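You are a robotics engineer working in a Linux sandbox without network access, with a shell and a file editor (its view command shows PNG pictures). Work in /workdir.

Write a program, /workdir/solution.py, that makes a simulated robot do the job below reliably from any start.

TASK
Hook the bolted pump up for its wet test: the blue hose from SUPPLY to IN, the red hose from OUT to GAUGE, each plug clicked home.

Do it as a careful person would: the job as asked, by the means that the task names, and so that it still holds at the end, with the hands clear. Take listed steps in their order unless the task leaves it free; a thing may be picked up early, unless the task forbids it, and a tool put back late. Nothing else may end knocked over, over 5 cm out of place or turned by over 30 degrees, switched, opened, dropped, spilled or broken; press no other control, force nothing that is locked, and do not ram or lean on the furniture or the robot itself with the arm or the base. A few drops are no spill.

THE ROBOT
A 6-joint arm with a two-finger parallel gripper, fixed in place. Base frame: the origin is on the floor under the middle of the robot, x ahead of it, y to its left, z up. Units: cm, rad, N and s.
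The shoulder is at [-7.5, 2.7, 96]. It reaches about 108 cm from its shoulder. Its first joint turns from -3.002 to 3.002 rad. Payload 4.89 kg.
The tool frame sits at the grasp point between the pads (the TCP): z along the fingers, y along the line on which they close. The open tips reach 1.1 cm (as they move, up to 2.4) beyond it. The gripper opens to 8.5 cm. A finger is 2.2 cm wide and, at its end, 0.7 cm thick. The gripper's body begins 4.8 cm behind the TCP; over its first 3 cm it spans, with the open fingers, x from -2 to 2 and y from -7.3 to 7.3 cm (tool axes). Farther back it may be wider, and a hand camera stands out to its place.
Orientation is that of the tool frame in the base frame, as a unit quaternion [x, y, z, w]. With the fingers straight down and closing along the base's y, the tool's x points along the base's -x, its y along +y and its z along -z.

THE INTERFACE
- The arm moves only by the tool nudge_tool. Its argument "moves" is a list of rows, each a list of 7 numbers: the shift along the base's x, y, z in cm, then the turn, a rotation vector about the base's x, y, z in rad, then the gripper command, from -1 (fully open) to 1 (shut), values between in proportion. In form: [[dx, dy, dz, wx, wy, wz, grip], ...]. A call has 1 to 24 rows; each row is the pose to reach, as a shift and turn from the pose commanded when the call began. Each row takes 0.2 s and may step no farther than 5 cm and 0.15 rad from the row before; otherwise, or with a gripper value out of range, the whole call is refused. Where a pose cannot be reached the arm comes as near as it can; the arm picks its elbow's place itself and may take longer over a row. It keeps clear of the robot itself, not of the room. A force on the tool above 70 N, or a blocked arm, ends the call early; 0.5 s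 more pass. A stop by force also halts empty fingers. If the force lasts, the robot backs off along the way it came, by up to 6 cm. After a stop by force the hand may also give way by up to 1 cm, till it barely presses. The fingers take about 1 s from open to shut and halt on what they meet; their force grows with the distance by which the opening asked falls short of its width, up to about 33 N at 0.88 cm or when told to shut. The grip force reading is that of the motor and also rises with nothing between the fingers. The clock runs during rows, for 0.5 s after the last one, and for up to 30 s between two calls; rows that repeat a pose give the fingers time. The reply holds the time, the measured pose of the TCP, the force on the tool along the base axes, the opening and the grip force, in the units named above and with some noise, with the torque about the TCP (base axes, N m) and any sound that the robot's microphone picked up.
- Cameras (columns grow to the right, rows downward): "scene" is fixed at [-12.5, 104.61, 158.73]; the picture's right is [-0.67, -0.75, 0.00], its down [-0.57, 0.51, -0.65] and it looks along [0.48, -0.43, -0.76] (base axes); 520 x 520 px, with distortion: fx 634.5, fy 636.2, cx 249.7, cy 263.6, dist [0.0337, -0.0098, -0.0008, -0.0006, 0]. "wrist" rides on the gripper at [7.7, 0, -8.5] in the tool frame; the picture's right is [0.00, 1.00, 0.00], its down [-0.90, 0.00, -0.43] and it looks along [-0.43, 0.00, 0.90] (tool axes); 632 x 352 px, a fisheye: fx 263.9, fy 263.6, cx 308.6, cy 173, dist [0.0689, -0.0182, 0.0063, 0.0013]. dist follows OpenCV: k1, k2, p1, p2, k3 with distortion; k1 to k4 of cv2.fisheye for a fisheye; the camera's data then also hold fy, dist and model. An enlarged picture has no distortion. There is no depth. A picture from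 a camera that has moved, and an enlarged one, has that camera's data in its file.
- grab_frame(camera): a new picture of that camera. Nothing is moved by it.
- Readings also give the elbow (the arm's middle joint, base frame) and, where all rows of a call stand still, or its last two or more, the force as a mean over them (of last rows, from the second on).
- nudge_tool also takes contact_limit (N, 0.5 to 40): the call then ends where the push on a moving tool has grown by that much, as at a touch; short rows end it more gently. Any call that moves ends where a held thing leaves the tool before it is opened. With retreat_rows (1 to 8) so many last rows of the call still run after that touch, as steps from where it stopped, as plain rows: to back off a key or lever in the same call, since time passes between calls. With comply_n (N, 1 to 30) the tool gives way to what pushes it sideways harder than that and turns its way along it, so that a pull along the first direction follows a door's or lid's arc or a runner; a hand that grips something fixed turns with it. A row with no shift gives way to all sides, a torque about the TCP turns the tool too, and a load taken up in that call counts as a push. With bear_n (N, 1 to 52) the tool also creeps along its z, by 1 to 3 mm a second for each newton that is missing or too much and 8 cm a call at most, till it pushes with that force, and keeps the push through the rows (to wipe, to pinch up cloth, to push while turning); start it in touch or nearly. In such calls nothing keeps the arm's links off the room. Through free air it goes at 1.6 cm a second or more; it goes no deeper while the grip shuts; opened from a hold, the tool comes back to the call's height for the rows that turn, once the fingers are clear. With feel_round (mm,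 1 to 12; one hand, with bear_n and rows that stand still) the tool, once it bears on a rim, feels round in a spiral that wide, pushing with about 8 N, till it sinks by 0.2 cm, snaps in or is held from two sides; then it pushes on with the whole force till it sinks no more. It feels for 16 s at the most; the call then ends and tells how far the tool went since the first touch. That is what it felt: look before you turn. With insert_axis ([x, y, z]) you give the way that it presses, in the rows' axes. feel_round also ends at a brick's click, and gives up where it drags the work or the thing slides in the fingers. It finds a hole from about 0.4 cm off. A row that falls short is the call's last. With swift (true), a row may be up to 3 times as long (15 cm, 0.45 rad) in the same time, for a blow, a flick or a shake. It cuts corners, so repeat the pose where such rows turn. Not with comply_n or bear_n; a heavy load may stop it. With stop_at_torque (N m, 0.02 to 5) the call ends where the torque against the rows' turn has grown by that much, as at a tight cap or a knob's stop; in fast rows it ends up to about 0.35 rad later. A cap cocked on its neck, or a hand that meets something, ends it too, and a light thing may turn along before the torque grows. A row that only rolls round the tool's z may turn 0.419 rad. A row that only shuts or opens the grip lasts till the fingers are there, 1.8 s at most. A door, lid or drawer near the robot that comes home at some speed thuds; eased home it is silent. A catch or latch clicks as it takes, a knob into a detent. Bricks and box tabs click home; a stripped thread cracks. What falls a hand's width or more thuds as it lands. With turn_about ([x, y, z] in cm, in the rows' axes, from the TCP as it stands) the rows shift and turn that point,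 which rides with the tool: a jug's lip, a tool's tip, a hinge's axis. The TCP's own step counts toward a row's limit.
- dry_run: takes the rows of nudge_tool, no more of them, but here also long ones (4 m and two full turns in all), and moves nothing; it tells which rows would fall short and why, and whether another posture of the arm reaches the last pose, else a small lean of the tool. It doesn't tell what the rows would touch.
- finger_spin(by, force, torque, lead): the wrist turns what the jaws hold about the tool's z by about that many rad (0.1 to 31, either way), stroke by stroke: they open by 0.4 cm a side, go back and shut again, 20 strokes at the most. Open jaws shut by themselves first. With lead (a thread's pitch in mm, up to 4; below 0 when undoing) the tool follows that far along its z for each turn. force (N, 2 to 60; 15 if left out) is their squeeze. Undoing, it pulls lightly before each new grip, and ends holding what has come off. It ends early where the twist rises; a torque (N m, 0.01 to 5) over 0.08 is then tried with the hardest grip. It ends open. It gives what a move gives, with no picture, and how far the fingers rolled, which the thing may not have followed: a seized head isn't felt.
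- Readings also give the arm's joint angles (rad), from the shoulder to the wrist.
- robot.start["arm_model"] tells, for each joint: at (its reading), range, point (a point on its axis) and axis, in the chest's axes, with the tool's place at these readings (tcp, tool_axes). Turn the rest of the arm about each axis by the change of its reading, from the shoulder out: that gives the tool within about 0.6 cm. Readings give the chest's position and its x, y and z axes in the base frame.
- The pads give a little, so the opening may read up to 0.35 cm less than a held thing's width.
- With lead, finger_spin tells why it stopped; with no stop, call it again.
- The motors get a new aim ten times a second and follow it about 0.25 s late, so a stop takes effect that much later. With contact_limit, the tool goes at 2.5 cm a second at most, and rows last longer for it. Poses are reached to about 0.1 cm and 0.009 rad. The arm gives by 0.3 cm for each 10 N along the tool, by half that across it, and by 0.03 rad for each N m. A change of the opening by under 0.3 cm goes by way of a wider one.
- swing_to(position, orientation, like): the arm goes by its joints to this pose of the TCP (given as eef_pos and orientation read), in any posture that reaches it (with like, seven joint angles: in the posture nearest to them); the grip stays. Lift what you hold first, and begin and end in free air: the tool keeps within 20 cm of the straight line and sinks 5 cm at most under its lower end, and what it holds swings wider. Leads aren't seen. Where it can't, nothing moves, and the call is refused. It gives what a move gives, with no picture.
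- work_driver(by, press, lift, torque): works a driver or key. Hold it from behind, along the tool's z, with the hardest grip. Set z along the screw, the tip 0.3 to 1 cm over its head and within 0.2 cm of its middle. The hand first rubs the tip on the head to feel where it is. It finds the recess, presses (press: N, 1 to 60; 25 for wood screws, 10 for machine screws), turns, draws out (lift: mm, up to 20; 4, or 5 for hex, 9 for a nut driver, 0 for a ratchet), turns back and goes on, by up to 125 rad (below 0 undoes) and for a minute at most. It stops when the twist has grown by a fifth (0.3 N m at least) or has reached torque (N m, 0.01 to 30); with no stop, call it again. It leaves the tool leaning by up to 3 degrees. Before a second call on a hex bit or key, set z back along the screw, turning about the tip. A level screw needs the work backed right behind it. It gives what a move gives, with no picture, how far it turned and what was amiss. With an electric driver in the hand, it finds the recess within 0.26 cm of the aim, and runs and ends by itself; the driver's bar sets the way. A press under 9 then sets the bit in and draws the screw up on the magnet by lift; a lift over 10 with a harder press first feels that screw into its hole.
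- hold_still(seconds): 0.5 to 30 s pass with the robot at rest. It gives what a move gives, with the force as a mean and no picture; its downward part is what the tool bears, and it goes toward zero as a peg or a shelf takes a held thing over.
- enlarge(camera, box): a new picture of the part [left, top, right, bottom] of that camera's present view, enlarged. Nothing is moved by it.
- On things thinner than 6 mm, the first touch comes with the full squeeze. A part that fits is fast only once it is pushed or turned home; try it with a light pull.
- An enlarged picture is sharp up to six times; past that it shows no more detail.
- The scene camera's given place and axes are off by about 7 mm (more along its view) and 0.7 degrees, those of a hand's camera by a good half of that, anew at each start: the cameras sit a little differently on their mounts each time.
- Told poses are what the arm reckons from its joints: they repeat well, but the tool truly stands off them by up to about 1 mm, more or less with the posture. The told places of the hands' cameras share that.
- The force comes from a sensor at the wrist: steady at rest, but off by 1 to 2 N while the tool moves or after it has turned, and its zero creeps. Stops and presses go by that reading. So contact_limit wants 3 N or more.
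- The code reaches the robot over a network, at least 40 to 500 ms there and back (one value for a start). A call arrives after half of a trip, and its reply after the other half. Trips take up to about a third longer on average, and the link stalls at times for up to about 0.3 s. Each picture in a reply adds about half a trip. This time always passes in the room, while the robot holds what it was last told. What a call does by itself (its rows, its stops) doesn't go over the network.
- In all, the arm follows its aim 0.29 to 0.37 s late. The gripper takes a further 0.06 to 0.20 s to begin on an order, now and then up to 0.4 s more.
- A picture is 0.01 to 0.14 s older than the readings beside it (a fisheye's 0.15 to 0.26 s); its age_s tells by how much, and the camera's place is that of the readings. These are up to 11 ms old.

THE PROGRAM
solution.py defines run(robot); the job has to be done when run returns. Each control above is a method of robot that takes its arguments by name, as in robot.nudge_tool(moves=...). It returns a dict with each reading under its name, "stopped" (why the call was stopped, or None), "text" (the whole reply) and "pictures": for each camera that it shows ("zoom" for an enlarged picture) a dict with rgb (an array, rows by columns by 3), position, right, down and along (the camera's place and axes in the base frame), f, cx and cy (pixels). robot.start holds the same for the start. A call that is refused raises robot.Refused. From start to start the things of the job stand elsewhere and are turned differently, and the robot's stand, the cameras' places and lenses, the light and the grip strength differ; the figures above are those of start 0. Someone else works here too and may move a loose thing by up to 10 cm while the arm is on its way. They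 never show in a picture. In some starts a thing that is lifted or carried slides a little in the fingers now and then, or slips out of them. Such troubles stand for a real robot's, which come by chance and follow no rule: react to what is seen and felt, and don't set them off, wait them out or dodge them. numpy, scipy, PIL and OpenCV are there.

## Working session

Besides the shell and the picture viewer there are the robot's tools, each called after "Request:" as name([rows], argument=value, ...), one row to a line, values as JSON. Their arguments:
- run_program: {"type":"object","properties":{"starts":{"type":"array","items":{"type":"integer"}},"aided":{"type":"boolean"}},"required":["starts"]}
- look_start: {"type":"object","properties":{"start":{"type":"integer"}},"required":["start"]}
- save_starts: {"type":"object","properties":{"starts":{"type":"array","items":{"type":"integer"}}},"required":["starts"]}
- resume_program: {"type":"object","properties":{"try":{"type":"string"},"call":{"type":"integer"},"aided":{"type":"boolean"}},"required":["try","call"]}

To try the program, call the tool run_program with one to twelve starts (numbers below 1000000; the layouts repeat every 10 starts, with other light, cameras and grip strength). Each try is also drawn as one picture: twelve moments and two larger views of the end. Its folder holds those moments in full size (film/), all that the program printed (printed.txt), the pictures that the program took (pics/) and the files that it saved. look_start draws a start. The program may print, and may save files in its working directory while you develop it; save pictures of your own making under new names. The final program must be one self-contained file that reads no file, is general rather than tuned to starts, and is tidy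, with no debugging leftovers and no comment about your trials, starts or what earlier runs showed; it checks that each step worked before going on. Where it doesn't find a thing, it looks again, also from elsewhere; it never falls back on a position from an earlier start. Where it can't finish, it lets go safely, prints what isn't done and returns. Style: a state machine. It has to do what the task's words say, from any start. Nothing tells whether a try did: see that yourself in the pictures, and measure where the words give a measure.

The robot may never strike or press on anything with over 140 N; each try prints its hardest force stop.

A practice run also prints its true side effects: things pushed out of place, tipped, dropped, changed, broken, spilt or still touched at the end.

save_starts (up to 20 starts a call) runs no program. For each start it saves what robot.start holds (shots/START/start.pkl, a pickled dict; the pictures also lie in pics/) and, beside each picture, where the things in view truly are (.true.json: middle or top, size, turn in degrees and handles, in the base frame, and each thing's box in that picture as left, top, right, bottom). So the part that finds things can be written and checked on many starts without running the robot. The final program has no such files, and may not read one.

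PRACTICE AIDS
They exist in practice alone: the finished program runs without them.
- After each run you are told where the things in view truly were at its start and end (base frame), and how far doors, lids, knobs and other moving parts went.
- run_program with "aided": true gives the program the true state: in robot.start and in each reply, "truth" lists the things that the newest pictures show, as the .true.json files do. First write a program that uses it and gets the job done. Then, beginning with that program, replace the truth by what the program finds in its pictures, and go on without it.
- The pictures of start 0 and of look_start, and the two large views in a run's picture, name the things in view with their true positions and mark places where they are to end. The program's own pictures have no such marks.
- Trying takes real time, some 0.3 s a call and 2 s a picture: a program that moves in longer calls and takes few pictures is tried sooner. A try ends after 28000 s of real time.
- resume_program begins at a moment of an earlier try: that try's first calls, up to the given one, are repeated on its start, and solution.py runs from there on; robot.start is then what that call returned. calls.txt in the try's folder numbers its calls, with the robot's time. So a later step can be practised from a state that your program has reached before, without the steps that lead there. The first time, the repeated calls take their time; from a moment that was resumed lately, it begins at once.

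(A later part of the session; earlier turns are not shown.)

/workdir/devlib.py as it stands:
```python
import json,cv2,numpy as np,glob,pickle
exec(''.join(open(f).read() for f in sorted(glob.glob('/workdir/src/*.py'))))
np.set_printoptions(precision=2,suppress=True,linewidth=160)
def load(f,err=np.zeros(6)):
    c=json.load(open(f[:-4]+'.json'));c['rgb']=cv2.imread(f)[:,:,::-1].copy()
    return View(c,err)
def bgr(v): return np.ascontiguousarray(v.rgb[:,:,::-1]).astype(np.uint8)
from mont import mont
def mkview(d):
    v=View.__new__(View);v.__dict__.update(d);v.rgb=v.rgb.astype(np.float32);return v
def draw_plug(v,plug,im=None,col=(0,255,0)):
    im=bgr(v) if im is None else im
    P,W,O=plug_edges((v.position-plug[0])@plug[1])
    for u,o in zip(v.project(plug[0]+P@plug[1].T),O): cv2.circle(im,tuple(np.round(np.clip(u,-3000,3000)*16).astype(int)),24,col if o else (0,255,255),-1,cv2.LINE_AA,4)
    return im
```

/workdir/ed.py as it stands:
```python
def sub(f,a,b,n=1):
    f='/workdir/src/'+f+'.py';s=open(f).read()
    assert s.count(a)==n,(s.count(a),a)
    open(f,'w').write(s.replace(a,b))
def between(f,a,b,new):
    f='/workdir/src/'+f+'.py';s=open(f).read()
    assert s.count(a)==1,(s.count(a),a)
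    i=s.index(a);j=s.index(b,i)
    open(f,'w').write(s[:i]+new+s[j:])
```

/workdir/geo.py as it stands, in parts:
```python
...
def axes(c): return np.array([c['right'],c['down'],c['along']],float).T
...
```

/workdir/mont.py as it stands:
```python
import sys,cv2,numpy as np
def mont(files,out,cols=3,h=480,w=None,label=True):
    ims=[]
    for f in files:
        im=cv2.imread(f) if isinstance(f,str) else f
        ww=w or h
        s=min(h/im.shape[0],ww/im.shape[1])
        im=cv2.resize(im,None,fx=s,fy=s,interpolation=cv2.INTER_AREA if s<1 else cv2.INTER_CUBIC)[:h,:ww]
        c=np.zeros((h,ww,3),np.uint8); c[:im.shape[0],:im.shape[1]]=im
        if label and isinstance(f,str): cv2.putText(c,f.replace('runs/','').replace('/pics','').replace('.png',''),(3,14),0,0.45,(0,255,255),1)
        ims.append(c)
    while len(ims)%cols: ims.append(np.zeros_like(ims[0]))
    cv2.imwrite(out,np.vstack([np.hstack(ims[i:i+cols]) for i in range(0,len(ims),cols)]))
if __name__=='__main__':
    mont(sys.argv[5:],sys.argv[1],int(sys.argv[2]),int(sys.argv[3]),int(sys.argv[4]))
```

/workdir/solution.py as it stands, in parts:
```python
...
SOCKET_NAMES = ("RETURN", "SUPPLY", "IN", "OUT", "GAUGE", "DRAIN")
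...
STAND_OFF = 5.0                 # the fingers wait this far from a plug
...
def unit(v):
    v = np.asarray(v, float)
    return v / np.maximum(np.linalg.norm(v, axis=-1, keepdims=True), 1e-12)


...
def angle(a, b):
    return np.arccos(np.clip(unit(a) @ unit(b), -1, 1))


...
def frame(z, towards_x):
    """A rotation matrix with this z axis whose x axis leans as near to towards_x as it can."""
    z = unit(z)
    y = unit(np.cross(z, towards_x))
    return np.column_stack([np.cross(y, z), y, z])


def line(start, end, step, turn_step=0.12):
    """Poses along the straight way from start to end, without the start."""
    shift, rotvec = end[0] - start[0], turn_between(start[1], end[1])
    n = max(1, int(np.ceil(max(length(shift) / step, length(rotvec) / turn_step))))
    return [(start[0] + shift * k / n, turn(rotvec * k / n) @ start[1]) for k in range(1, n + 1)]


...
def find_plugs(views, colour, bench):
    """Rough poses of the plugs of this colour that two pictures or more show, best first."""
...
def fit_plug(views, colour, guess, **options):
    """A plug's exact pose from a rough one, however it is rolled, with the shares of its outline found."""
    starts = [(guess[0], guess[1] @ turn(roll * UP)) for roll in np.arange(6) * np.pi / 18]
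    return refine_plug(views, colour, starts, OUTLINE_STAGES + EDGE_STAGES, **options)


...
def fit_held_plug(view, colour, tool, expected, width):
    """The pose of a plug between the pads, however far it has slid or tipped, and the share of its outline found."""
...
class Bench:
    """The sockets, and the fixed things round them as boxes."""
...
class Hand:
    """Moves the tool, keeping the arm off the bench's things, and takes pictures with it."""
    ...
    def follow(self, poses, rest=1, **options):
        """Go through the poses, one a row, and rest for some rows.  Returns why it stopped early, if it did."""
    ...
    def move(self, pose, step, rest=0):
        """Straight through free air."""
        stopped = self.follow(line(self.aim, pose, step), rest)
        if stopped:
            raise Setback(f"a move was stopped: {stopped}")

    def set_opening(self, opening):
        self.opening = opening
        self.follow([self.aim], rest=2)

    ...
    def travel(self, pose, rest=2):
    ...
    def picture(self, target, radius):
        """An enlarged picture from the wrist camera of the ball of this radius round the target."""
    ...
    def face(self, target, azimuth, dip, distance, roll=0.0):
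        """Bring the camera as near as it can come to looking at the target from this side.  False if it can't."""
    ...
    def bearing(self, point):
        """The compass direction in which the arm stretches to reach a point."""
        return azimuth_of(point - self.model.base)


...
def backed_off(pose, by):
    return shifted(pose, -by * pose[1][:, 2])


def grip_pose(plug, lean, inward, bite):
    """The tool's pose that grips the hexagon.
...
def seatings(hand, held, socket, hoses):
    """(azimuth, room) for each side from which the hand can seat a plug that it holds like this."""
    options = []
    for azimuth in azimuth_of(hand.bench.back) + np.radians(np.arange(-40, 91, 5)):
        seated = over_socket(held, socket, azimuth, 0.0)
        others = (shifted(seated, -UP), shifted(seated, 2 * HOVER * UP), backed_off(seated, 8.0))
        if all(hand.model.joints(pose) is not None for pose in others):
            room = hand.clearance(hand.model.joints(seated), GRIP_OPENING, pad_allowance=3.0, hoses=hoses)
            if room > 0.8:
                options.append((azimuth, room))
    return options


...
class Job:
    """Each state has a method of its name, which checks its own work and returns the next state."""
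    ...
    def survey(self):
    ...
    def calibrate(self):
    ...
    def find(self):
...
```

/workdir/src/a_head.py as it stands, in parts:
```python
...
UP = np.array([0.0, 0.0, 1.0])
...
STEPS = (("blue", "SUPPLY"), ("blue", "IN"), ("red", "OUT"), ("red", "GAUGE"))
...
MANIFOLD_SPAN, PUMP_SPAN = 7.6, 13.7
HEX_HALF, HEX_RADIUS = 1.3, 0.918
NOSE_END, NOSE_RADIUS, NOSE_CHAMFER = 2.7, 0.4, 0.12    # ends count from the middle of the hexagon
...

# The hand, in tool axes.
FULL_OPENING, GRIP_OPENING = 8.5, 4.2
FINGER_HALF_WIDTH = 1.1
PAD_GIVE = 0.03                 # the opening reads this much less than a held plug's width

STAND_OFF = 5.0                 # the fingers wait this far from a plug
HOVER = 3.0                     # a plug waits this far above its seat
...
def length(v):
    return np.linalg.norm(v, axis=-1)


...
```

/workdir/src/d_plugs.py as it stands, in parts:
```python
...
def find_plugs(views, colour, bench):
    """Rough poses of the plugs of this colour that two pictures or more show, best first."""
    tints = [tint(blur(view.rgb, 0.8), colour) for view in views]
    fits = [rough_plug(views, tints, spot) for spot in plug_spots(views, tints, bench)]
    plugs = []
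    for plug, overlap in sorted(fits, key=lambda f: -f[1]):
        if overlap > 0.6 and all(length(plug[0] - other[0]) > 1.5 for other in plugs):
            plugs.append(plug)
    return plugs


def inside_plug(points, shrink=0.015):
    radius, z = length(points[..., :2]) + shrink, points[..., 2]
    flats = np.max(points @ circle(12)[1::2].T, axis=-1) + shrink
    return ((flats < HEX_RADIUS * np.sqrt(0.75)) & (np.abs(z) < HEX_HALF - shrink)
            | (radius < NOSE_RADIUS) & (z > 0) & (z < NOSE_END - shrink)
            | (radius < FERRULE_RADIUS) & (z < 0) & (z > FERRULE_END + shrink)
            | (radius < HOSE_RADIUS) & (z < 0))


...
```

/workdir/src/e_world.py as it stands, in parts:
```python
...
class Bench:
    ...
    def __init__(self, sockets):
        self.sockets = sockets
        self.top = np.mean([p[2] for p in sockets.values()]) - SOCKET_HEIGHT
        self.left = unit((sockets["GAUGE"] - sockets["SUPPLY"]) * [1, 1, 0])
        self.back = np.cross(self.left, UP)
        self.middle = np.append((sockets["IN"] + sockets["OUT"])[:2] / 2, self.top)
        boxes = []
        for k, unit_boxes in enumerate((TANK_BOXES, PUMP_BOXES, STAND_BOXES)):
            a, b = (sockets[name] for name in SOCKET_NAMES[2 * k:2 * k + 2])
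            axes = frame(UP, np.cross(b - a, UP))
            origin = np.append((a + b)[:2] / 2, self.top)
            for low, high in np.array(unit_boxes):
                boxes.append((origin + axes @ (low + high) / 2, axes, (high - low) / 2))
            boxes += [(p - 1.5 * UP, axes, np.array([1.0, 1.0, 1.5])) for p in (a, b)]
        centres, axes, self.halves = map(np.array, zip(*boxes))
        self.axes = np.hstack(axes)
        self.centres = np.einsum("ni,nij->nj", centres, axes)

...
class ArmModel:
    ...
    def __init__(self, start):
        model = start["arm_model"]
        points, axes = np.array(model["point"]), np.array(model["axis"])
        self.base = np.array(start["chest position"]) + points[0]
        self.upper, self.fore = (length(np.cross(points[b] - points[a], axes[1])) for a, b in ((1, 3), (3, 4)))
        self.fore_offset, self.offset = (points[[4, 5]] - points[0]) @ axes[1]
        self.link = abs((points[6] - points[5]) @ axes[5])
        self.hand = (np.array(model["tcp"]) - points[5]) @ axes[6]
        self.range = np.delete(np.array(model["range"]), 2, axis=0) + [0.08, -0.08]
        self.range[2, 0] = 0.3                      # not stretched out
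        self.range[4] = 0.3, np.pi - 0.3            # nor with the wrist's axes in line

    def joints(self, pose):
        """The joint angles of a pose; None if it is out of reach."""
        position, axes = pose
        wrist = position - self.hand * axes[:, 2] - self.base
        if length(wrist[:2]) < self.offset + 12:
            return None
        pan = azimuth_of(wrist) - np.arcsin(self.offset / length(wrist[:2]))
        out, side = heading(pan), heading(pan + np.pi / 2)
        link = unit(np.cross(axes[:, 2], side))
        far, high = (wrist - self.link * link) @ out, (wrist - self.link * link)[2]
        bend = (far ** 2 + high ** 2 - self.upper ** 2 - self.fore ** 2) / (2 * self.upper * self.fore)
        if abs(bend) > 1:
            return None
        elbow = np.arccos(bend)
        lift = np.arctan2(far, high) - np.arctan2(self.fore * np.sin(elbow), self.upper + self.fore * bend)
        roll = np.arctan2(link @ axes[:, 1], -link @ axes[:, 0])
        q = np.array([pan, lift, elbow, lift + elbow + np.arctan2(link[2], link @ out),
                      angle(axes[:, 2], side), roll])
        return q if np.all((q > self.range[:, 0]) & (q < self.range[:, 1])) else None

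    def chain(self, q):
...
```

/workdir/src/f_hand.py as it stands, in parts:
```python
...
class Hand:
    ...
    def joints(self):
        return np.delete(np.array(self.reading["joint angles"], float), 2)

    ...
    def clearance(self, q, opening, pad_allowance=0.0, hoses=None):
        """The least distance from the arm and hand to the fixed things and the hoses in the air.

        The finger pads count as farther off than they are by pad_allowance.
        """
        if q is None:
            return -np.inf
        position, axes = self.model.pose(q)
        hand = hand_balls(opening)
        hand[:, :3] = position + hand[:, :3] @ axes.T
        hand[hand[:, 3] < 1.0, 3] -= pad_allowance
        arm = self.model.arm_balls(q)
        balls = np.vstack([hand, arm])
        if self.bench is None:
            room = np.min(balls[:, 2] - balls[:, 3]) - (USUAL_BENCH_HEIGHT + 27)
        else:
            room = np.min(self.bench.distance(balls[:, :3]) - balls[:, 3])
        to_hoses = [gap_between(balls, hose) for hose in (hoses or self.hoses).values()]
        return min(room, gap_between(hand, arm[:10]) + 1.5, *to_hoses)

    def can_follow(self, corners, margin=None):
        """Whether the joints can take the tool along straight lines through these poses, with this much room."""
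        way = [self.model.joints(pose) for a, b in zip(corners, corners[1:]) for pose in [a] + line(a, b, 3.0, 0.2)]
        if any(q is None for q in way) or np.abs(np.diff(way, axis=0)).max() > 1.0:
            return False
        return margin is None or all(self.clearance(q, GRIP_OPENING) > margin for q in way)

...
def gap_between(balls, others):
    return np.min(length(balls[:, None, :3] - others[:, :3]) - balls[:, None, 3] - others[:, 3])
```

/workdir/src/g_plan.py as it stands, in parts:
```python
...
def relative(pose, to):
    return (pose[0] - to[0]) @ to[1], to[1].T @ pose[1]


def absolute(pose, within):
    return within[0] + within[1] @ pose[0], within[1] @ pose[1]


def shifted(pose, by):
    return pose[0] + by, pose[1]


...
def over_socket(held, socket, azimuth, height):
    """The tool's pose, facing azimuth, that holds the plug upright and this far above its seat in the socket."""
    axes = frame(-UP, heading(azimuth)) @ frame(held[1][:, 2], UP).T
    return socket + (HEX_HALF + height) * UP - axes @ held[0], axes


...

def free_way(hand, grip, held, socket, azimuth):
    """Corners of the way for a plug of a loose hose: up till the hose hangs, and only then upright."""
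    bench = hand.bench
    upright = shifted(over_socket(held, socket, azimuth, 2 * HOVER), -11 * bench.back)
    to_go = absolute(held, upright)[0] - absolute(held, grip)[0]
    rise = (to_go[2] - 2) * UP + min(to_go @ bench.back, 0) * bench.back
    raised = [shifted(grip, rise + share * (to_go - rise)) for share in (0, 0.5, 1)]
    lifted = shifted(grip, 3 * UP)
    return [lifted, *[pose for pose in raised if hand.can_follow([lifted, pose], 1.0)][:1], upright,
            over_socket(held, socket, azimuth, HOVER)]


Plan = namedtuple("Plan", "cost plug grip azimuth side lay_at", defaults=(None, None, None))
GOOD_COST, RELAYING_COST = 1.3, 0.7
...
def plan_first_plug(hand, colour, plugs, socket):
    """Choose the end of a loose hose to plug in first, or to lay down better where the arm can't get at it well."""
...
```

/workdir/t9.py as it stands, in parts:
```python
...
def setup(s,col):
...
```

```bash
cd /workdir && python - <<'EOF'
from ed import *
sub('e_world','''        self.range[2, 0] = 0.3                      # not stretched out
''','''        self.range[2] = 0.3, 2.7                    # neither stretched out nor folded up
''')
sub('e_world','''        return q if np.all((q > self.range[:, 0]) & (q < self.range[:, 1])) else None
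''','''        clear_of_body = lift > -0.23 - 0.2 * max(1.2 - pan, 0)
        return q if clear_of_body and np.all((q > self.range[:, 0]) & (q < self.range[:, 1])) else None
''')
sub('e_world',"np.mean([p[2] for p in sockets.values()])","np.mean([sockets[name][2] for _, name in STEPS])")
sub('f_hand','''        return min(room, gap_between(hand, arm[:10]) + 1.5, *to_hoses)''','''        to_stand = np.min(length(hand[:, :2] - self.model.base[:2]) - hand[:, 3]) - STAND_RADIUS
        return min(room, to_stand, gap_between(hand, arm[:10]) + 1.5, *to_hoses)''')
sub('a_head','FINGER_HALF_WIDTH = 1.1\n','FINGER_HALF_WIDTH = 1.1\nSTAND_RADIUS = 10.0\n')
sub('a_head','# The hand, in tool axes.','# Sizes of the robot.')
sub('d_plugs','''            plugs.append(plug)
''','''            plugs.append((np.maximum(plug[0], [-np.inf, -np.inf, bench.top + HEX_FLAT]), plug[1]))
''')
s=open('src/d_plugs.py').read().replace('HEX_RADIUS * np.sqrt(0.75)','HEX_FLAT');open('src/d_plugs.py','w').write(s)
sub('a_head','HEX_HALF, HEX_RADIUS = 1.3, 0.918','HEX_HALF, HEX_RADIUS, HEX_FLAT = 1.3, 0.918, 0.795')
between('g_plan','def free_way','Plan = namedtuple','''def free_way(hand, grip, held, socket, azimuth):
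    """Corners of the way for a plug of a loose hose: up till the hose hangs, and only then upright."""
    back, hover = hand.bench.back, over_socket(held, socket, azimuth, HOVER)
    in_front = [shifted(hover, HOVER * UP - by * back) for by in (11, 9, 7, 5, 3)]
    upright = next((pose for pose in in_front if hand.can_follow([pose, hover], 0.0)), hover)
    to_go = absolute(held, upright)[0] - absolute(held, grip)[0]
    rise = (to_go[2] - 2) * UP + min(to_go @ back, 0) * back
    lifted, raised = shifted(grip, 3 * UP), [shifted(grip, rise + share * (to_go - rise)) for share in (0, 0.5, 1)]
    return [lifted, *[pose for pose in raised if hand.can_follow([lifted, pose], 1.0)][:1], upright, hover]


''')
EOF
cat > t13.py <<'EOF'
from t9 import *
for s in range(10):
  for col,so in (('blue','SUPPLY'),('red','OUT')):
    h,B,P=setup(s,col);pl=plan_first_plug(h,col,P,B.sockets[so])
    if pl.lay_at: continue
    held=relative(pl.plug,pl.grip);W=free_way(h,pl.grip,held,B.sockets[so],pl.azimuth)
    print(s,col,round(pl.cost,2),round(np.degrees(pl.azimuth)),[absolute(held,w)[0] for w in W[1:3]],[bool(h.can_follow([a,b],-.5)) for a,b in zip(W,W[1:])],h.model.joints(W[-1]))
EOF
python t13.py
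```

```text
0 blue 0.09 60 [array([22.99, 57.6 , 90.15]), array([30.  , 47.3 , 92.15])] [True, True, True] [ 0.52  0.37  2.41  3.58  1.17 -0.36]
1 blue 0.98 25 [array([27.42, 40.64, 90.15]), array([30.  , 37.3 , 92.15])] [True, True, True] [0.63 0.32 2.56 3.74 1.72 0.13]
1 red 0.4 40 [array([30.  , 65.88, 90.15]), array([30.  , 67.87, 92.15])] [True, True, True] [1.01 0.7  1.85 3.48 1.82 0.18]
2 blue 0.09 60 [array([30.77, 47.31, 90.15]), array([35.  , 42.3 , 92.15])] [True, True, True] [ 0.34  0.35  2.42  3.51  1.05 -0.51]
3 blue 0.09 60 [array([23.1 , 56.52, 90.15]), array([30.  , 42.3 , 92.15])] [True, True, True] [ 0.39  0.31  2.52  3.58  1.08 -0.46]
3 red 1.15 40 [array([29.96, 69.29, 90.15]), array([30.  , 72.87, 92.15])] [True, True, True] [1.06 0.81 1.7  3.52 1.88 0.19]
4 blue 0.84 25 [array([26.9 , 43.4 , 90.15]), array([30.  , 37.3 , 92.15])] [True, True, True] [0.63 0.32 2.56 3.74 1.72 0.13]
4 red 1.1 40 [array([30.  , 66.4 , 90.15]), array([30.  , 67.87, 92.15])] [True, True, True] [1.01 0.7  1.85 3.48 1.82 0.18]
5 blue 0.09 60 [array([28.5 , 60.42, 90.15]), array([35.  , 47.3 , 92.15])] [True, True, True] [ 0.46  0.41  2.32  3.51  1.13 -0.41]
6 blue 0.09 60 [array([31.52, 57.7 , 90.15]), array([40.  , 37.3 , 92.15])] [True, True, True] [ 0.17  0.34  2.4   3.39  0.94 -0.66]
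7 blue 0.09 60 [array([36.33, 37.2 , 90.15]), array([40.  , 37.3 , 92.15])] [True, True, True] [ 0.17  0.34  2.4   3.39  0.94 -0.66]
8 blue 0.09 60 [array([41.42, 38.6 , 90.15]), array([45.  , 37.3 , 92.15])] [True, True, True] [ 0.15  0.4   2.27  3.32  0.93 -0.68]
9 blue 0.09 60 [array([26.9 , 46.2 , 90.15]), array([37.  , 37.3 , 92.15])] [True, True, True] [ 0.2   0.28  2.51  3.46  0.96 -0.63]
```

```bash
cd /workdir && python - <<'EOF'
from ed import *
sub('e_world','0.3, 2.7  ','0.3, 2.74 ')
sub('g_plan','backed_off(seated, 8.0)','backed_off(seated, STAND_OFF)')
EOF
python t13.py | grep '[14] blue'; cat > e8.py <<'EOF'
np.set_printoptions(precision=2,suppress=True,linewidth=200)
VARS=[(90,0,.65,0),(50,.6,.8,0),(60,0,.8,0),(40,0,.8,0),(50,0,.8,1.4),(70,0,.8,0),(50,0,.8,0)]
def run(robot):
    J=Job(robot);h=J.hand
    h.bench=B=Bench({n:np.array([41,54.05+d,84.82]) for n,d in zip(SOCKET_NAMES,(-24.4,-16.8,0,13.77,30.6,38.2))})
    h.mount_error=np.array([-.22,-.25,.86,*np.radians([-.09,-.05,-.02])])
    p=(np.array([27.4,40.55,74.8]),frame([-.58,.81,0],UP))
    for lean,fw,bite,op in VARS:
        V=[h.picture(p[0],8) for rb in (-1.2,.3) if h.face(p[0],h.bearing(p[0])+rb,1.0,18)]
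        p=min(find_plugs(V,'blue',B),key=lambda q:length(q[0]-p[0]));p,_=fit_plug(V,'blue',p)
        g=shifted(grip_pose(p,np.radians(lean),-UP,bite),fw*p[1][:,2]);h.opening=4.2
        h.travel(backed_off(g,4));h.move(g,1,1);f=h.force;h.set_opening(op);print('==',lean,fw,bite,op,'w',h.width,h.reading['gripper_force'],h.force-f,relative(p,h.pose)[0])
        held=relative(p,h.pose);W=[]
        for k in range(5):
            h.follow(line(h.aim,shifted(h.aim,3.5*UP),1.5),0);W.append(h.width)
            if h.width<1: break
        print(W)
        if h.width>1:
            e=absolute(held,h.pose);f,s=fit_held_plug(h.picture(e[0],4.5),'blue',h.pose,e,h.width);r=relative(f,h.pose);print(r[0],np.degrees(angle(r[1][:,2],UP)),s)
            h.move(shifted(g,.4*UP),1.5);h.set_opening(4.2);h.move(backed_off(h.aim,5),2)
        else: h.set_opening(4.2)
EOF
cat src/*.py e8.py > solution.py
```

```text
1 blue 0.23 60 [array([27.42, 40.64, 90.15]), array([36.  , 37.3 , 92.15])] [True, True, True] [ 0.23  0.23  2.62  3.54  0.98 -0.6 ]
4 blue 0.09 60 [array([26.9 , 43.4 , 90.15]), array([36.  , 37.3 , 92.15])] [True, True, True] [ 0.23  0.23  2.62  3.54  0.98 -0.6 ]
```

Request:
run_program(starts=[1], aided=true)

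```text
start 1: the program ran to its end; ended at 243 s after 114 calls; force stops 0; side effects: none; picture: runs/016_start1/film.png
truly, at the start (base frame, cm): blue test hose middle [34.0, 33.1, 74.5]; blue hose plug middle [27.3, 40.8, 74.8], turned 48.0 degrees; blue hose plug middle [33.8, 45.5, 74.8], turned 50.0 degrees; red test hose middle [22.1, 74.0, 74.5]; red hose plug middle [22.8, 62.5, 74.8], turned 34.0 degrees; red hose plug middle [30.1, 65.7, 74.8], turned 34.0 degrees
truly, at the end (base frame, cm): blue test hose middle [29.5, 31.3, 74.5]; blue hose plug middle [26.9, 40.9, 74.8], turned 12.0 degrees; blue hose plug middle [31.4, 42.6, 74.8], turned 52.0 degrees; red test hose middle [22.1, 74.0, 74.5]; red hose plug middle [22.8, 62.5, 74.8], turned 34.0 degrees; red hose plug middle [30.1, 65.7, 74.8], turned 34.0 degrees; piston middle [37.0, -2.3, 74.8], turned -90.0 degrees; wobble plate middle [28.0, -4.0, 74.6], turned -90.0 degrees
== 90 0 0.65 0 w 1.78 40.6 [-0.17 -0.01  0.47] [0.13 0.   1.72]
[1.78, 1.78, 1.78, 1.78, 1.78]
[-0.51 -0.01  2.6 ] 77.69085449812835 0.7346938775510204
== 50 0.6 0.8 0 w 1.81 40.4 [-0.18 -1.42  3.2 ] [-0.57  0.04  1.88]
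[1.81, 1.81, 1.81, 1.81, 1.81]
[-0.55 -0.09  1.83] 50.211017212639064 0.9259259259259259
== 60 0 0.8 0 w 1.81 41.1 [-0.15 -0.24  1.87] [0.06 0.06 2.21]
[1.81, 1.81, 1.81, 1.81, 1.81]
[ 0.01 -0.07  2.24] 59.71403264247668 1.0
== 40 0 0.8 0 w 1.81 40.9 [-1.01 -0.54  1.99] [-0.29  0.05  2.2 ]
[1.81, 1.81, 1.81, 1.81, 1.81]
[-0.33 -0.07  2.23] 40.61010277658415 0.851063829787234
== 50 0 0.8 1.4 w 1.81 16.2 [-0.36 -0.32  1.52] [-0.08  0.05  2.25]
[1.81, 1.81, 1.81, 1.81, 1.81]
[-0.16 -0.06  2.29] 51.291109289556516 0.9814814814814815
== 70 0 0.8 0 w 1.81 40.9 [-0.18 -0.67  2.97] [ 0.13 -0.    2.09]
[1.81, 1.81, 1.81, 1.81, 1.81]
[-0.01 -0.06  2.19] 67.0086984574222 0.8979591836734694
== 50 0 0.8 0 w 1.81 40.9 [-0.36 -0.15  2.68] [-0.13  0.04  2.25]
[1.81, 1.81, 1.81, 1.81, 1.81]
[-0.14 -0.06  2.19] 53.4544014739038 0.9814814814814815
```

```bash
cd /workdir && python mont.py v/m.png 4 420 420 $(ls runs/016_start1/pics/*zoom*.png | sed -n '1p;2p;3p;18p')
```

```text
(no output)
```

View /workdir/v/m.png

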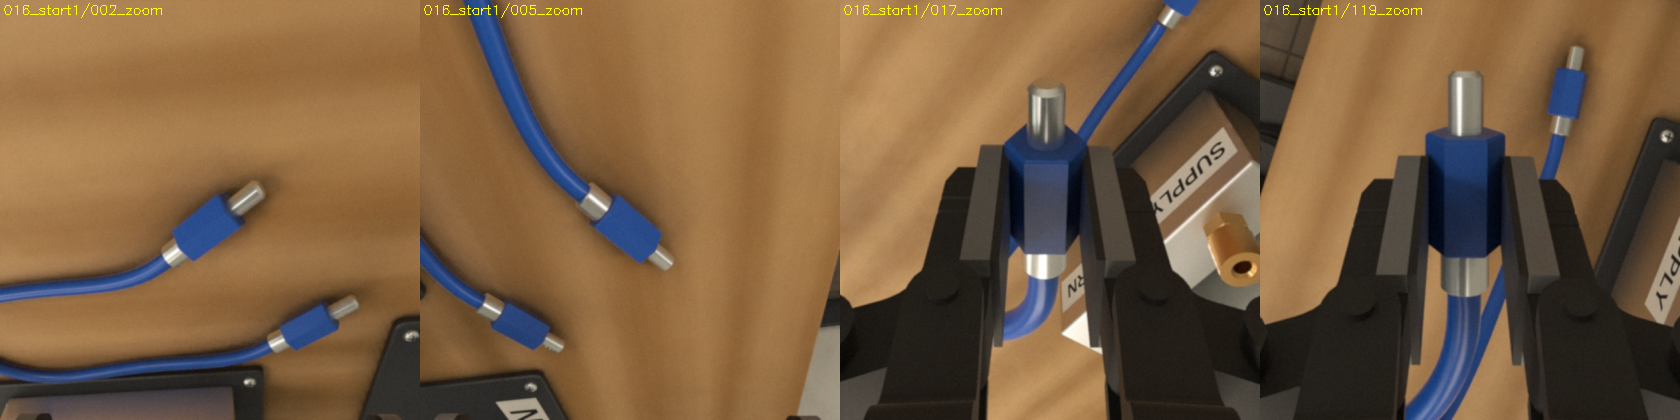

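```bash
cd /workdir && cat > e7.py <<'EOF'
np.set_printoptions(precision=2,suppress=True,linewidth=200)
def run(robot):
    st=dict(robot.start)
    h=Hand.__new__(Hand);h.robot=robot;h.reading=st;h.aim=h.pose;h.opening=4.2;h.hoses={};h.mount_error=np.zeros(6)
    h.move(shifted(h.aim,FW*np.array([-.58,.81,0])+DZ*UP),1,2);f=h.force
    h.set_opening(OP);print(h.force-f,h.reading['gripper_force'])
    for k in range(10):
        s=h.follow(line(h.aim,shifted(h.aim,1.5*UP),1.5),0);print(h.width,end=' ')
EOF
(cat src/*.py; echo "FW,DZ,OP=0.5,0,0"; cat e7.py) > solution.py
```

```text
(no output)
```

Request:
resume_program(try="012_start1", call=45)

```text
start 1: the program ran to its end; ended at 96 s after 12 calls; force stops 0; side effects: none; picture: runs/017_start1/film.png
truly, at the start (base frame, cm): blue test hose middle [34.0, 33.1, 74.5]; blue hose plug middle [27.3, 40.8, 74.8], turned 48.0 degrees; blue hose plug middle [33.8, 45.5, 74.8], turned 50.0 degrees; red test hose middle [22.1, 74.0, 74.5]; red hose plug middle [22.8, 62.5, 74.8], turned 34.0 degrees; red hose plug middle [30.1, 65.7, 74.8], turned 34.0 degrees
truly, at the end (base frame, cm): blue test hose middle [33.1, 33.7, 74.5]; blue hose plug middle [26.7, 42.2, 74.8], turned 49.0 degrees; blue hose plug middle [33.8, 45.5, 74.8], turned 53.0 degrees; red test hose middle [22.1, 74.0, 74.5]; red hose plug middle [22.8, 62.5, 74.8], turned 34.0 degrees; red hose plug middle [30.1, 65.7, 74.8], turned 34.0 degrees
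[-0.67 -1.49  3.3 ] 41.3
1.81 1.81 1.81 1.81 0.0 0.0 0.0 0.0 0.0 0.0
```

```bash
cd /workdir && (cat src/*.py; echo "FW,DZ,OP=0,0,1.4"; cat e7.py) > solution.py
```

```text
(no output)
```

Request:
resume_program(try="012_start1", call=45)

```text
start 1: the program ran to its end; ended at 96 s after 12 calls; force stops 0; side effects: wt blue a is still touched; picture: runs/018_start1/film.png
truly, at the start (base frame, cm): blue test hose middle [34.0, 33.1, 74.5]; blue hose plug middle [27.3, 40.8, 74.8], turned 48.0 degrees; blue hose plug middle [33.8, 45.5, 74.8], turned 50.0 degrees; red test hose middle [22.1, 74.0, 74.5]; red hose plug middle [22.8, 62.5, 74.8], turned 34.0 degrees; red hose plug middle [30.1, 65.7, 74.8], turned 34.0 degrees
truly, at the end (base frame, cm): blue test hose middle [32.9, 33.3, 82.1]; blue hose plug middle [27.2, 40.8, 89.7], turned 73.0 degrees; blue hose plug middle [34.4, 45.5, 74.8], turned -165.0 degrees; red test hose middle [22.1, 74.0, 74.5]; red hose plug middle [22.8, 62.5, 74.8], turned 34.0 degrees; red hose plug middle [30.1, 65.7, 74.8], turned 34.0 degrees
[-0.3  -1.95  2.78] 16.1
1.81 1.81 1.81 1.81 1.81 1.81 1.81 1.81 1.81 1.81
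```

```bash
cd /workdir && (cat src/*.py; echo "FW,DZ,OP=0,0,0"; cat e7.py) > solution.py
```

```text
(no output)
```

Request:
resume_program(try="012_start1", call=45)

```text
start 1: the program ran to its end; ended at 96 s after 12 calls; force stops 0; side effects: wt blue a is still touched; picture: runs/019_start1/film.png
truly, at the start (base frame, cm): blue test hose middle [34.0, 33.1, 74.5]; blue hose plug middle [27.3, 40.8, 74.8], turned 48.0 degrees; blue hose plug middle [33.8, 45.5, 74.8], turned 50.0 degrees; red test hose middle [22.1, 74.0, 74.5]; red hose plug middle [22.8, 62.5, 74.8], turned 34.0 degrees; red hose plug middle [30.1, 65.7, 74.8], turned 34.0 degrees
truly, at the end (base frame, cm): blue test hose middle [32.9, 33.4, 82.1]; blue hose plug middle [27.2, 40.9, 89.7], turned 34.0 degrees; blue hose plug middle [34.4, 45.5, 74.8], turned -165.0 degrees; red test hose middle [22.1, 74.0, 74.5]; red hose plug middle [22.8, 62.5, 74.8], turned 34.0 degrees; red hose plug middle [30.1, 65.7, 74.8], turned 34.0 degrees
[-0.64 -1.5   2.68] 40.6
1.81 1.81 1.81 1.81 1.81 1.81 1.81 1.81 1.81 1.81
```

```bash
cd /workdir && cat > e8.py <<'EOF'
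np.set_printoptions(precision=2,suppress=True,linewidth=200)
def run(robot):
    J=Job(robot);h=J.hand;J.survey();J.calibrate();J.find();B=h.bench
    p=min(J.plugs,key=lambda q:q[0][0]);out=[]
    for k in range(16):
        op=(0,1.4)[k%2]
        if k==0 or lost:
            V=[h.picture(p[0],8) for rb in (-1.2,.3) if h.face(p[0],h.bearing(p[0])+rb,1.0,18)]
            p=min(find_plugs(V,'blue',B),key=lambda q:length(q[0]-p[0]));p,_=fit_plug(V,'blue',p)
            g=grip_pose(p,np.radians(50),unit(np.cross(p[1][:,2],np.cross(p[1][:,2],UP))),.85);h.opening=4.2
            h.travel(backed_off(g,4));h.move(g,1,1)
        h.set_opening(op);W=[h.width]
        h.follow(line(h.aim,shifted(g,14*UP),1.5),2);W.append(h.width);lost=h.width<1
        if not lost: h.follow(line(h.aim,g,1.5),0);W.append(h.width);lost=h.width<1.7
        h.set_opening(3)
        print('hard' if op==0 else 'soft',W if lost else W[0],end='; ')
EOF
cat src/*.py e8.py > solution.py
```

```text
(no output)
```

Request:
run_program(starts=[0,1,3,9,14,17], aided=true)

```text
start 0: the program ran to its end; ended at 344 s after 133 calls; force stops 0; side effects: none; picture: runs/020_start0/film.png
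truly, at the start (base frame, cm): blue test hose middle [26.5, 46.8, 74.5]; blue hose plug middle [23.0, 57.8, 74.8], turned 7.0 degrees; blue hose plug middle [31.0, 57.5, 74.8], turned 8.0 degrees; red test hose middle [25.3, 88.4, 74.5]; red hose plug middle [23.4, 77.0, 74.8], turned 21.0 degrees; red hose plug middle [31.3, 78.5, 74.8], turned 21.0 degrees
truly, at the end (base frame, cm): blue test hose middle [21.9, 50.0, 74.5]; blue hose plug middle [22.3, 61.7, 74.8], turned -19.0 degrees; blue hose plug middle [29.8, 58.4, 74.8], turned -14.0 degrees; red test hose middle [25.3, 88.4, 74.5]; red hose plug middle [23.4, 77.0, 74.8], turned 21.0 degrees; red hose plug middle [31.3, 78.5, 74.8], turned 21.0 degrees
hard 1.81; soft 1.81; hard 1.81; soft 1.81; hard [1.85, 0.0]; soft 1.81; hard [1.15, 0.0]; soft 1.81; hard [1.81, 0.0]; soft 1.81; hard 1.81; soft 1.81; hard 1.81; soft [1.85, 1.41, 1.45]; hard 1.81; soft [1.85, 1.41, 1.6];

start 1: the program ran to its end; ended at 272 s after 119 calls; force stops 0; side effects: none; picture: runs/020_start1/film.png
truly, at the start (base frame, cm): blue test hose middle [34.0, 33.1, 74.5]; blue hose plug middle [27.3, 40.8, 74.8], turned 48.0 degrees; blue hose plug middle [33.8, 45.5, 74.8], turned 50.0 degrees; red test hose middle [22.1, 74.0, 74.5]; red hose plug middle [22.8, 62.5, 74.8], turned 34.0 degrees; red hose plug middle [30.1, 65.7, 74.8], turned 34.0 degrees
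truly, at the end (base frame, cm): blue test hose middle [28.6, 34.4, 74.5]; blue hose plug middle [26.5, 43.9, 74.8], turned 12.0 degrees; blue hose plug middle [30.2, 45.8, 74.8], turned 51.0 degrees; red test hose middle [22.1, 74.0, 74.5]; red hose plug middle [22.8, 62.5, 74.8], turned 34.0 degrees; red hose plug middle [30.1, 65.7, 74.8], turned 34.0 degrees
hard [1.81, 0.0]; soft 1.81; hard 1.85; soft 1.85; hard 1.85; soft 1.85; hard [1.07, 0.0]; soft 1.81; hard 1.85; soft 1.85; hard 1.85; soft 1.85; hard 1.85; soft 1.85; hard 1.85; soft 1.89;

start 3: the program ran to its end; ended at 270 s after 114 calls; force stops 0; side effects: none; picture: runs/020_start3/film.png
truly, at the start (base frame, cm): blue test hose middle [31.6, 48.8, 74.5]; blue hose plug middle [23.0, 56.7, 74.8], turned 37.0 degrees; blue hose plug middle [30.1, 60.3, 74.8], turned 38.0 degrees; red test hose middle [29.5, 80.7, 74.5]; red hose plug middle [22.3, 71.6, 74.8], turned -8.0 degrees; red hose plug middle [29.9, 69.1, 74.8], turned -8.0 degrees
truly, at the end (base frame, cm): blue test hose middle [27.1, 49.0, 74.5]; blue hose plug middle [22.8, 59.6, 74.8], turned 21.0 degrees; blue hose plug middle [28.8, 60.0, 74.8], turned 25.0 degrees; red test hose middle [29.5, 80.7, 74.5]; red hose plug middle [22.3, 71.6, 74.8], turned -8.0 degrees; red hose plug middle [29.9, 69.1, 74.8], turned -8.0 degrees
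hard 1.79; soft 1.79; hard 1.79; soft 1.85; hard 1.85; soft 1.85; hard 1.85; soft 1.85; hard 1.85; soft 1.89; hard 1.85; soft 1.85; hard 1.85; soft 1.85; hard 1.85; soft [1.85, 1.4, 1.48];

start 9: the program ran to its end; ended at 299 s after 133 calls; force stops 0; side effects: none; picture: runs/020_start9/film.png
truly, at the start (base frame, cm): blue test hose middle [31.0, 35.6, 74.5]; blue hose plug middle [26.9, 46.4, 74.8], turned 10.0 degrees; blue hose plug middle [34.9, 46.5, 74.8], turned 11.0 degrees; red test hose middle [30.6, 84.0, 74.5]; red hose plug middle [27.6, 72.8, 74.8], turned 15.0 degrees; red hose plug middle [35.5, 73.5, 74.8], turned 16.0 degrees
truly, at the end (base frame, cm): blue test hose middle [26.9, 37.8, 74.5]; blue hose plug middle [27.5, 49.0, 74.8], turned -29.0 degrees; blue hose plug middle [33.7, 47.1, 74.8], turned -2.0 degrees; red test hose middle [30.6, 84.0, 74.5]; red hose plug middle [27.6, 72.8, 74.8], turned 15.0 degrees; red hose plug middle [35.5, 73.5, 74.8], turned 16.0 degrees
hard [1.8, 0.0]; soft 1.8; hard 1.8; soft [1.84, 1.4, 1.48]; hard 1.8; soft 1.8; hard 1.8; soft 1.8; hard 1.84; soft 1.84; hard 1.84; soft 1.84; hard [1.84, 0.0]; soft 1.8; hard 1.8; soft 1.84;

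start 14: the program ran to its end; ended at 324 s after 142 calls; force stops 0; side effects: none; picture: runs/020_start14/film.png
truly, at the start (base frame, cm): blue test hose middle [31.1, 32.8, 74.5]; blue hose plug middle [26.9, 43.6, 74.8], turned 11.0 degrees; blue hose plug middle [34.9, 43.8, 74.8], turned 12.0 degrees; red test hose middle [28.7, 77.5, 74.5]; red hose plug middle [23.6, 67.1, 74.8], turned 4.0 degrees; red hose plug middle [31.5, 66.2, 74.8], turned 4.0 degrees; hook-up chart middle [73.9, 66.2, 87.3], turned -92.0 degrees
truly, at the end (base frame, cm): blue test hose middle [26.3, 35.9, 74.5]; blue hose plug middle [27.7, 47.1, 74.8], turned -30.0 degrees; blue hose plug middle [33.5, 44.6, 74.8], turned -7.0 degrees; red test hose middle [28.7, 77.5, 74.5]; red hose plug middle [23.6, 67.1, 74.8], turned 4.0 degrees; red hose plug middle [31.5, 66.2, 74.8], turned 4.0 degrees
hard 1.8; soft [1.8, 1.4, 1.64]; hard 1.8; soft [1.84, 1.4, 1.64]; hard 1.8; soft [1.84, 1.4, 1.64]; hard 1.8; soft 1.8; hard 1.84; soft 1.84; hard 1.84; soft 1.84; hard 1.84; soft [1.84, 1.4, 1.64]; hard 1.8; soft [1.84, 1.4, 1.64];

start 17: the program ran to its end; ended at 228 s after 106 calls; force stops 0; side effects: none; picture: runs/020_start17/film.png
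truly, at the start (base frame, cm): blue test hose middle [42.1, 27.8, 74.5]; blue hose plug middle [36.3, 37.4, 74.8], turned 11.0 degrees; blue hose plug middle [44.0, 39.6, 74.8], turned 26.0 degrees; red test hose middle [33.6, 90.3, 74.5]; red hose plug middle [34.2, 78.7, 74.8], turned 33.0 degrees; red hose plug middle [41.6, 81.9, 74.8], turned 34.0 degrees
truly, at the end (base frame, cm): blue test hose middle [39.5, 27.6, 74.5]; blue hose plug middle [36.3, 38.1, 74.8], turned -11.0 degrees; blue hose plug middle [42.3, 38.8, 74.8], turned 22.0 degrees; red test hose middle [33.6, 90.3, 74.5]; red hose plug middle [34.2, 78.7, 74.8], turned 33.0 degrees; red hose plug middle [41.6, 81.9, 74.8], turned 34.0 degrees; piston middle [47.0, 2.4, 74.8], turned -90.0 degrees; piston middle [47.0, -2.3, 74.8], turned -90.0 degrees
hard 1.82; soft 1.82; hard 1.82; soft 1.85; hard 1.85; soft 1.85; hard 1.85; soft 1.88; hard 1.85; soft 1.88; hard 1.85; soft 1.88; hard 1.88; soft 1.88; hard 1.88; soft 1.88;
```

```bash
cd /workdir && wc -l src/*.py && cat src/a_head.py src/b_view.py
```

```text
  104 src/a_head.py
   63 src/b_view.py
  109 src/c_sockets.py
  259 src/d_plugs.py
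  124 src/e_world.py
  181 src/f_hand.py
  209 src/g_plan.py
  349 src/h_job.py
 1398 total
"""Hook the pump up for its wet test: blue hose SUPPLY to IN, red hose OUT to GAUGE.

Units are cm, rad, N and s.  A pose is a pair (position, rotation matrix) in the base frame.
"""
import itertools
from collections import Counter, namedtuple
from enum import Enum, auto

import cv2
import numpy as np
from scipy import ndimage
from scipy.optimize import least_squares
from scipy.spatial.transform import Rotation

UP = np.array([0.0, 0.0, 1.0])

# The job, and the sockets from right to left as the hook-up chart draws them.
STEPS = (("blue", "SUPPLY"), ("blue", "IN"), ("red", "OUT"), ("red", "GAUGE"))
SOCKET_NAMES = ("RETURN", "SUPPLY", "IN", "OUT", "GAUGE", "DRAIN")

# Sizes of the parts.
USUAL_BENCH_HEIGHT = 74.0       # only aims the first pictures; the height is then measured
SOCKET_HEIGHT = 10.85           # rim above the bench
SOCKET_RADIUS = 1.065
MANIFOLD_SPAN, PUMP_SPAN = 7.6, 13.7
HEX_HALF, HEX_RADIUS, HEX_FLAT = 1.3, 0.918, 0.795
NOSE_END, NOSE_RADIUS, NOSE_CHAMFER = 2.7, 0.4, 0.12    # ends count from the middle of the hexagon
FERRULE_END, FERRULE_RADIUS = -2.3, 0.55
HOSE_LENGTH, HOSE_RADIUS = 40.0, 0.4

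# Sizes of the robot.
FULL_OPENING, GRIP_OPENING = 8.5, 4.2
FINGER_HALF_WIDTH = 1.1
STAND_RADIUS = 10.0
PAD_GIVE = 0.03                 # the opening reads this much less than a held plug's width

STAND_OFF = 5.0                 # the fingers wait this far from a plug
HOVER = 3.0                     # a plug waits this far above its seat
ENTERED = 1.1                   # below this height over its seat a plug's nose is in the bore
TEST_PULL = 5.0                 # a plug that is home stands this pull
LEAST_OUTLINE = 0.45            # so much of a plug's outline must show where it is taken to be
MOST_SETBACKS = 4               # for each plug
CLICKS = ("snap", "click")

# Where to look for the sockets: ahead and left of the point that the scene camera is aimed at.
SURVEY_SPOTS = ((4, -22), (4, -8), (4, 8), (4, 22), (10, 34), (10, 0), (10, -34), (10, -46), (16, -15), (16, 15))


# ---------------------------------------------------------------- geometry

def unit(v):
    v = np.asarray(v, float)
    return v / np.maximum(np.linalg.norm(v, axis=-1, keepdims=True), 1e-12)


def length(v):
    return np.linalg.norm(v, axis=-1)


def turn(rotvec):
    return Rotation.from_rotvec(rotvec).as_matrix()


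def turn_between(start, end):
    return Rotation.from_matrix(end @ start.T).as_rotvec()


def swing(a, b):
    """The shortest rotation that takes the unit vector a to b."""
    axis = np.cross(a, b)
    return turn(unit(axis) * np.arctan2(length(axis), a @ b))


def angle(a, b):
    return np.arccos(np.clip(unit(a) @ unit(b), -1, 1))


def heading(azimuth, dip=0.0):
    """The unit vector with this compass direction that points down by dip."""
    return np.array([np.cos(azimuth) * np.cos(dip), np.sin(azimuth) * np.cos(dip), -np.sin(dip)])


def azimuth_of(v):
    return np.arctan2(v[1], v[0])


def wrap(a):
    return (a + np.pi) % (2 * np.pi) - np.pi


def frame(z, towards_x):
    """A rotation matrix with this z axis whose x axis leans as near to towards_x as it can."""
    z = unit(z)
    y = unit(np.cross(z, towards_x))
    return np.column_stack([np.cross(y, z), y, z])


def line(start, end, step, turn_step=0.12):
    """Poses along the straight way from start to end, without the start."""
    shift, rotvec = end[0] - start[0], turn_between(start[1], end[1])
    n = max(1, int(np.ceil(max(length(shift) / step, length(rotvec) / turn_step))))
    return [(start[0] + shift * k / n, turn(rotvec * k / n) @ start[1]) for k in range(1, n + 1)]


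# ---------------------------------------------------------------- pictures

class View:
    """An enlarged (distortion-free) picture with the pose of its camera."""

    def __init__(self, picture, mount_error=np.zeros(6)):
        self.rgb = np.asarray(picture["rgb"], np.float32)
        self.f = picture["f"]
        self.centre = np.array([picture["cx"], picture["cy"]])
        self.told_position = np.array(picture["position"], float)
        self.told_axes = frame(picture["along"], picture["right"])
        self.correct(mount_error)

    def correct(self, mount_error):
        """Allow for the shift and turn (camera axes) by which the camera sits off its told place."""
        self.position = self.told_position + self.told_axes @ mount_error[:3]
        self.axes = self.told_axes @ turn(mount_error[3:])

    def depth(self, points):
        return (points - self.position) @ self.axes[:, 2]

    def project(self, points):
        local = (points - self.position) @ self.axes
        return self.centre + self.f * local[..., :2] / np.maximum(local[..., 2:], 1e-3)

    def rays(self, pixels):
        flat = (np.asarray(pixels, float) - self.centre) / self.f
        return unit(flat @ self.axes[:, :2].T + self.axes[:, 2])

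    def on_level(self, pixels, z):
        rays = self.rays(pixels)
        return self.position + rays * (z - self.position[2]) / np.minimum(rays[..., 2:], -1e-3)

    def contains(self, pixels, margin=0.0):
        size = np.array(self.rgb.shape[1::-1]) - 1
        return np.all((pixels >= margin) & (pixels <= size - margin), axis=-1)


def sample(image, pixels):
    """Values of an image at an array of (column, row) places; zero outside it."""
    grid = np.clip(pixels, -1e4, 1e4).astype(np.float32).reshape(pixels.shape[0], -1, 2)
    values = cv2.remap(image, grid, None, cv2.INTER_LINEAR, borderMode=cv2.BORDER_CONSTANT)
    return values.reshape(pixels.shape[:-1] + image.shape[2:])


def blur(image, sigma):
    return cv2.GaussianBlur(image, (0, 0), sigma)


def peaks(score, threshold, size):
    """(column, row) of the local maxima of a score image, best first."""
    top = (score > threshold) & (score == ndimage.maximum_filter(score, size))
    spots = cv2.connectedComponentsWithStats(top.astype(np.uint8))[3][1:]
    return sorted(spots, key=lambda s: -score[int(round(s[1])), int(round(s[0]))])


def meeting_point(origins, rays):
    """The point nearest to all rays, and by how much each ray misses it."""
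    across = np.eye(3) - rays[:, :, None] * rays[:, None, :]
    point = np.linalg.lstsq(across.sum(0), np.einsum("nij,nj->i", across, origins), rcond=None)[0]
    return point, length(np.cross(point - origins, rays))
```

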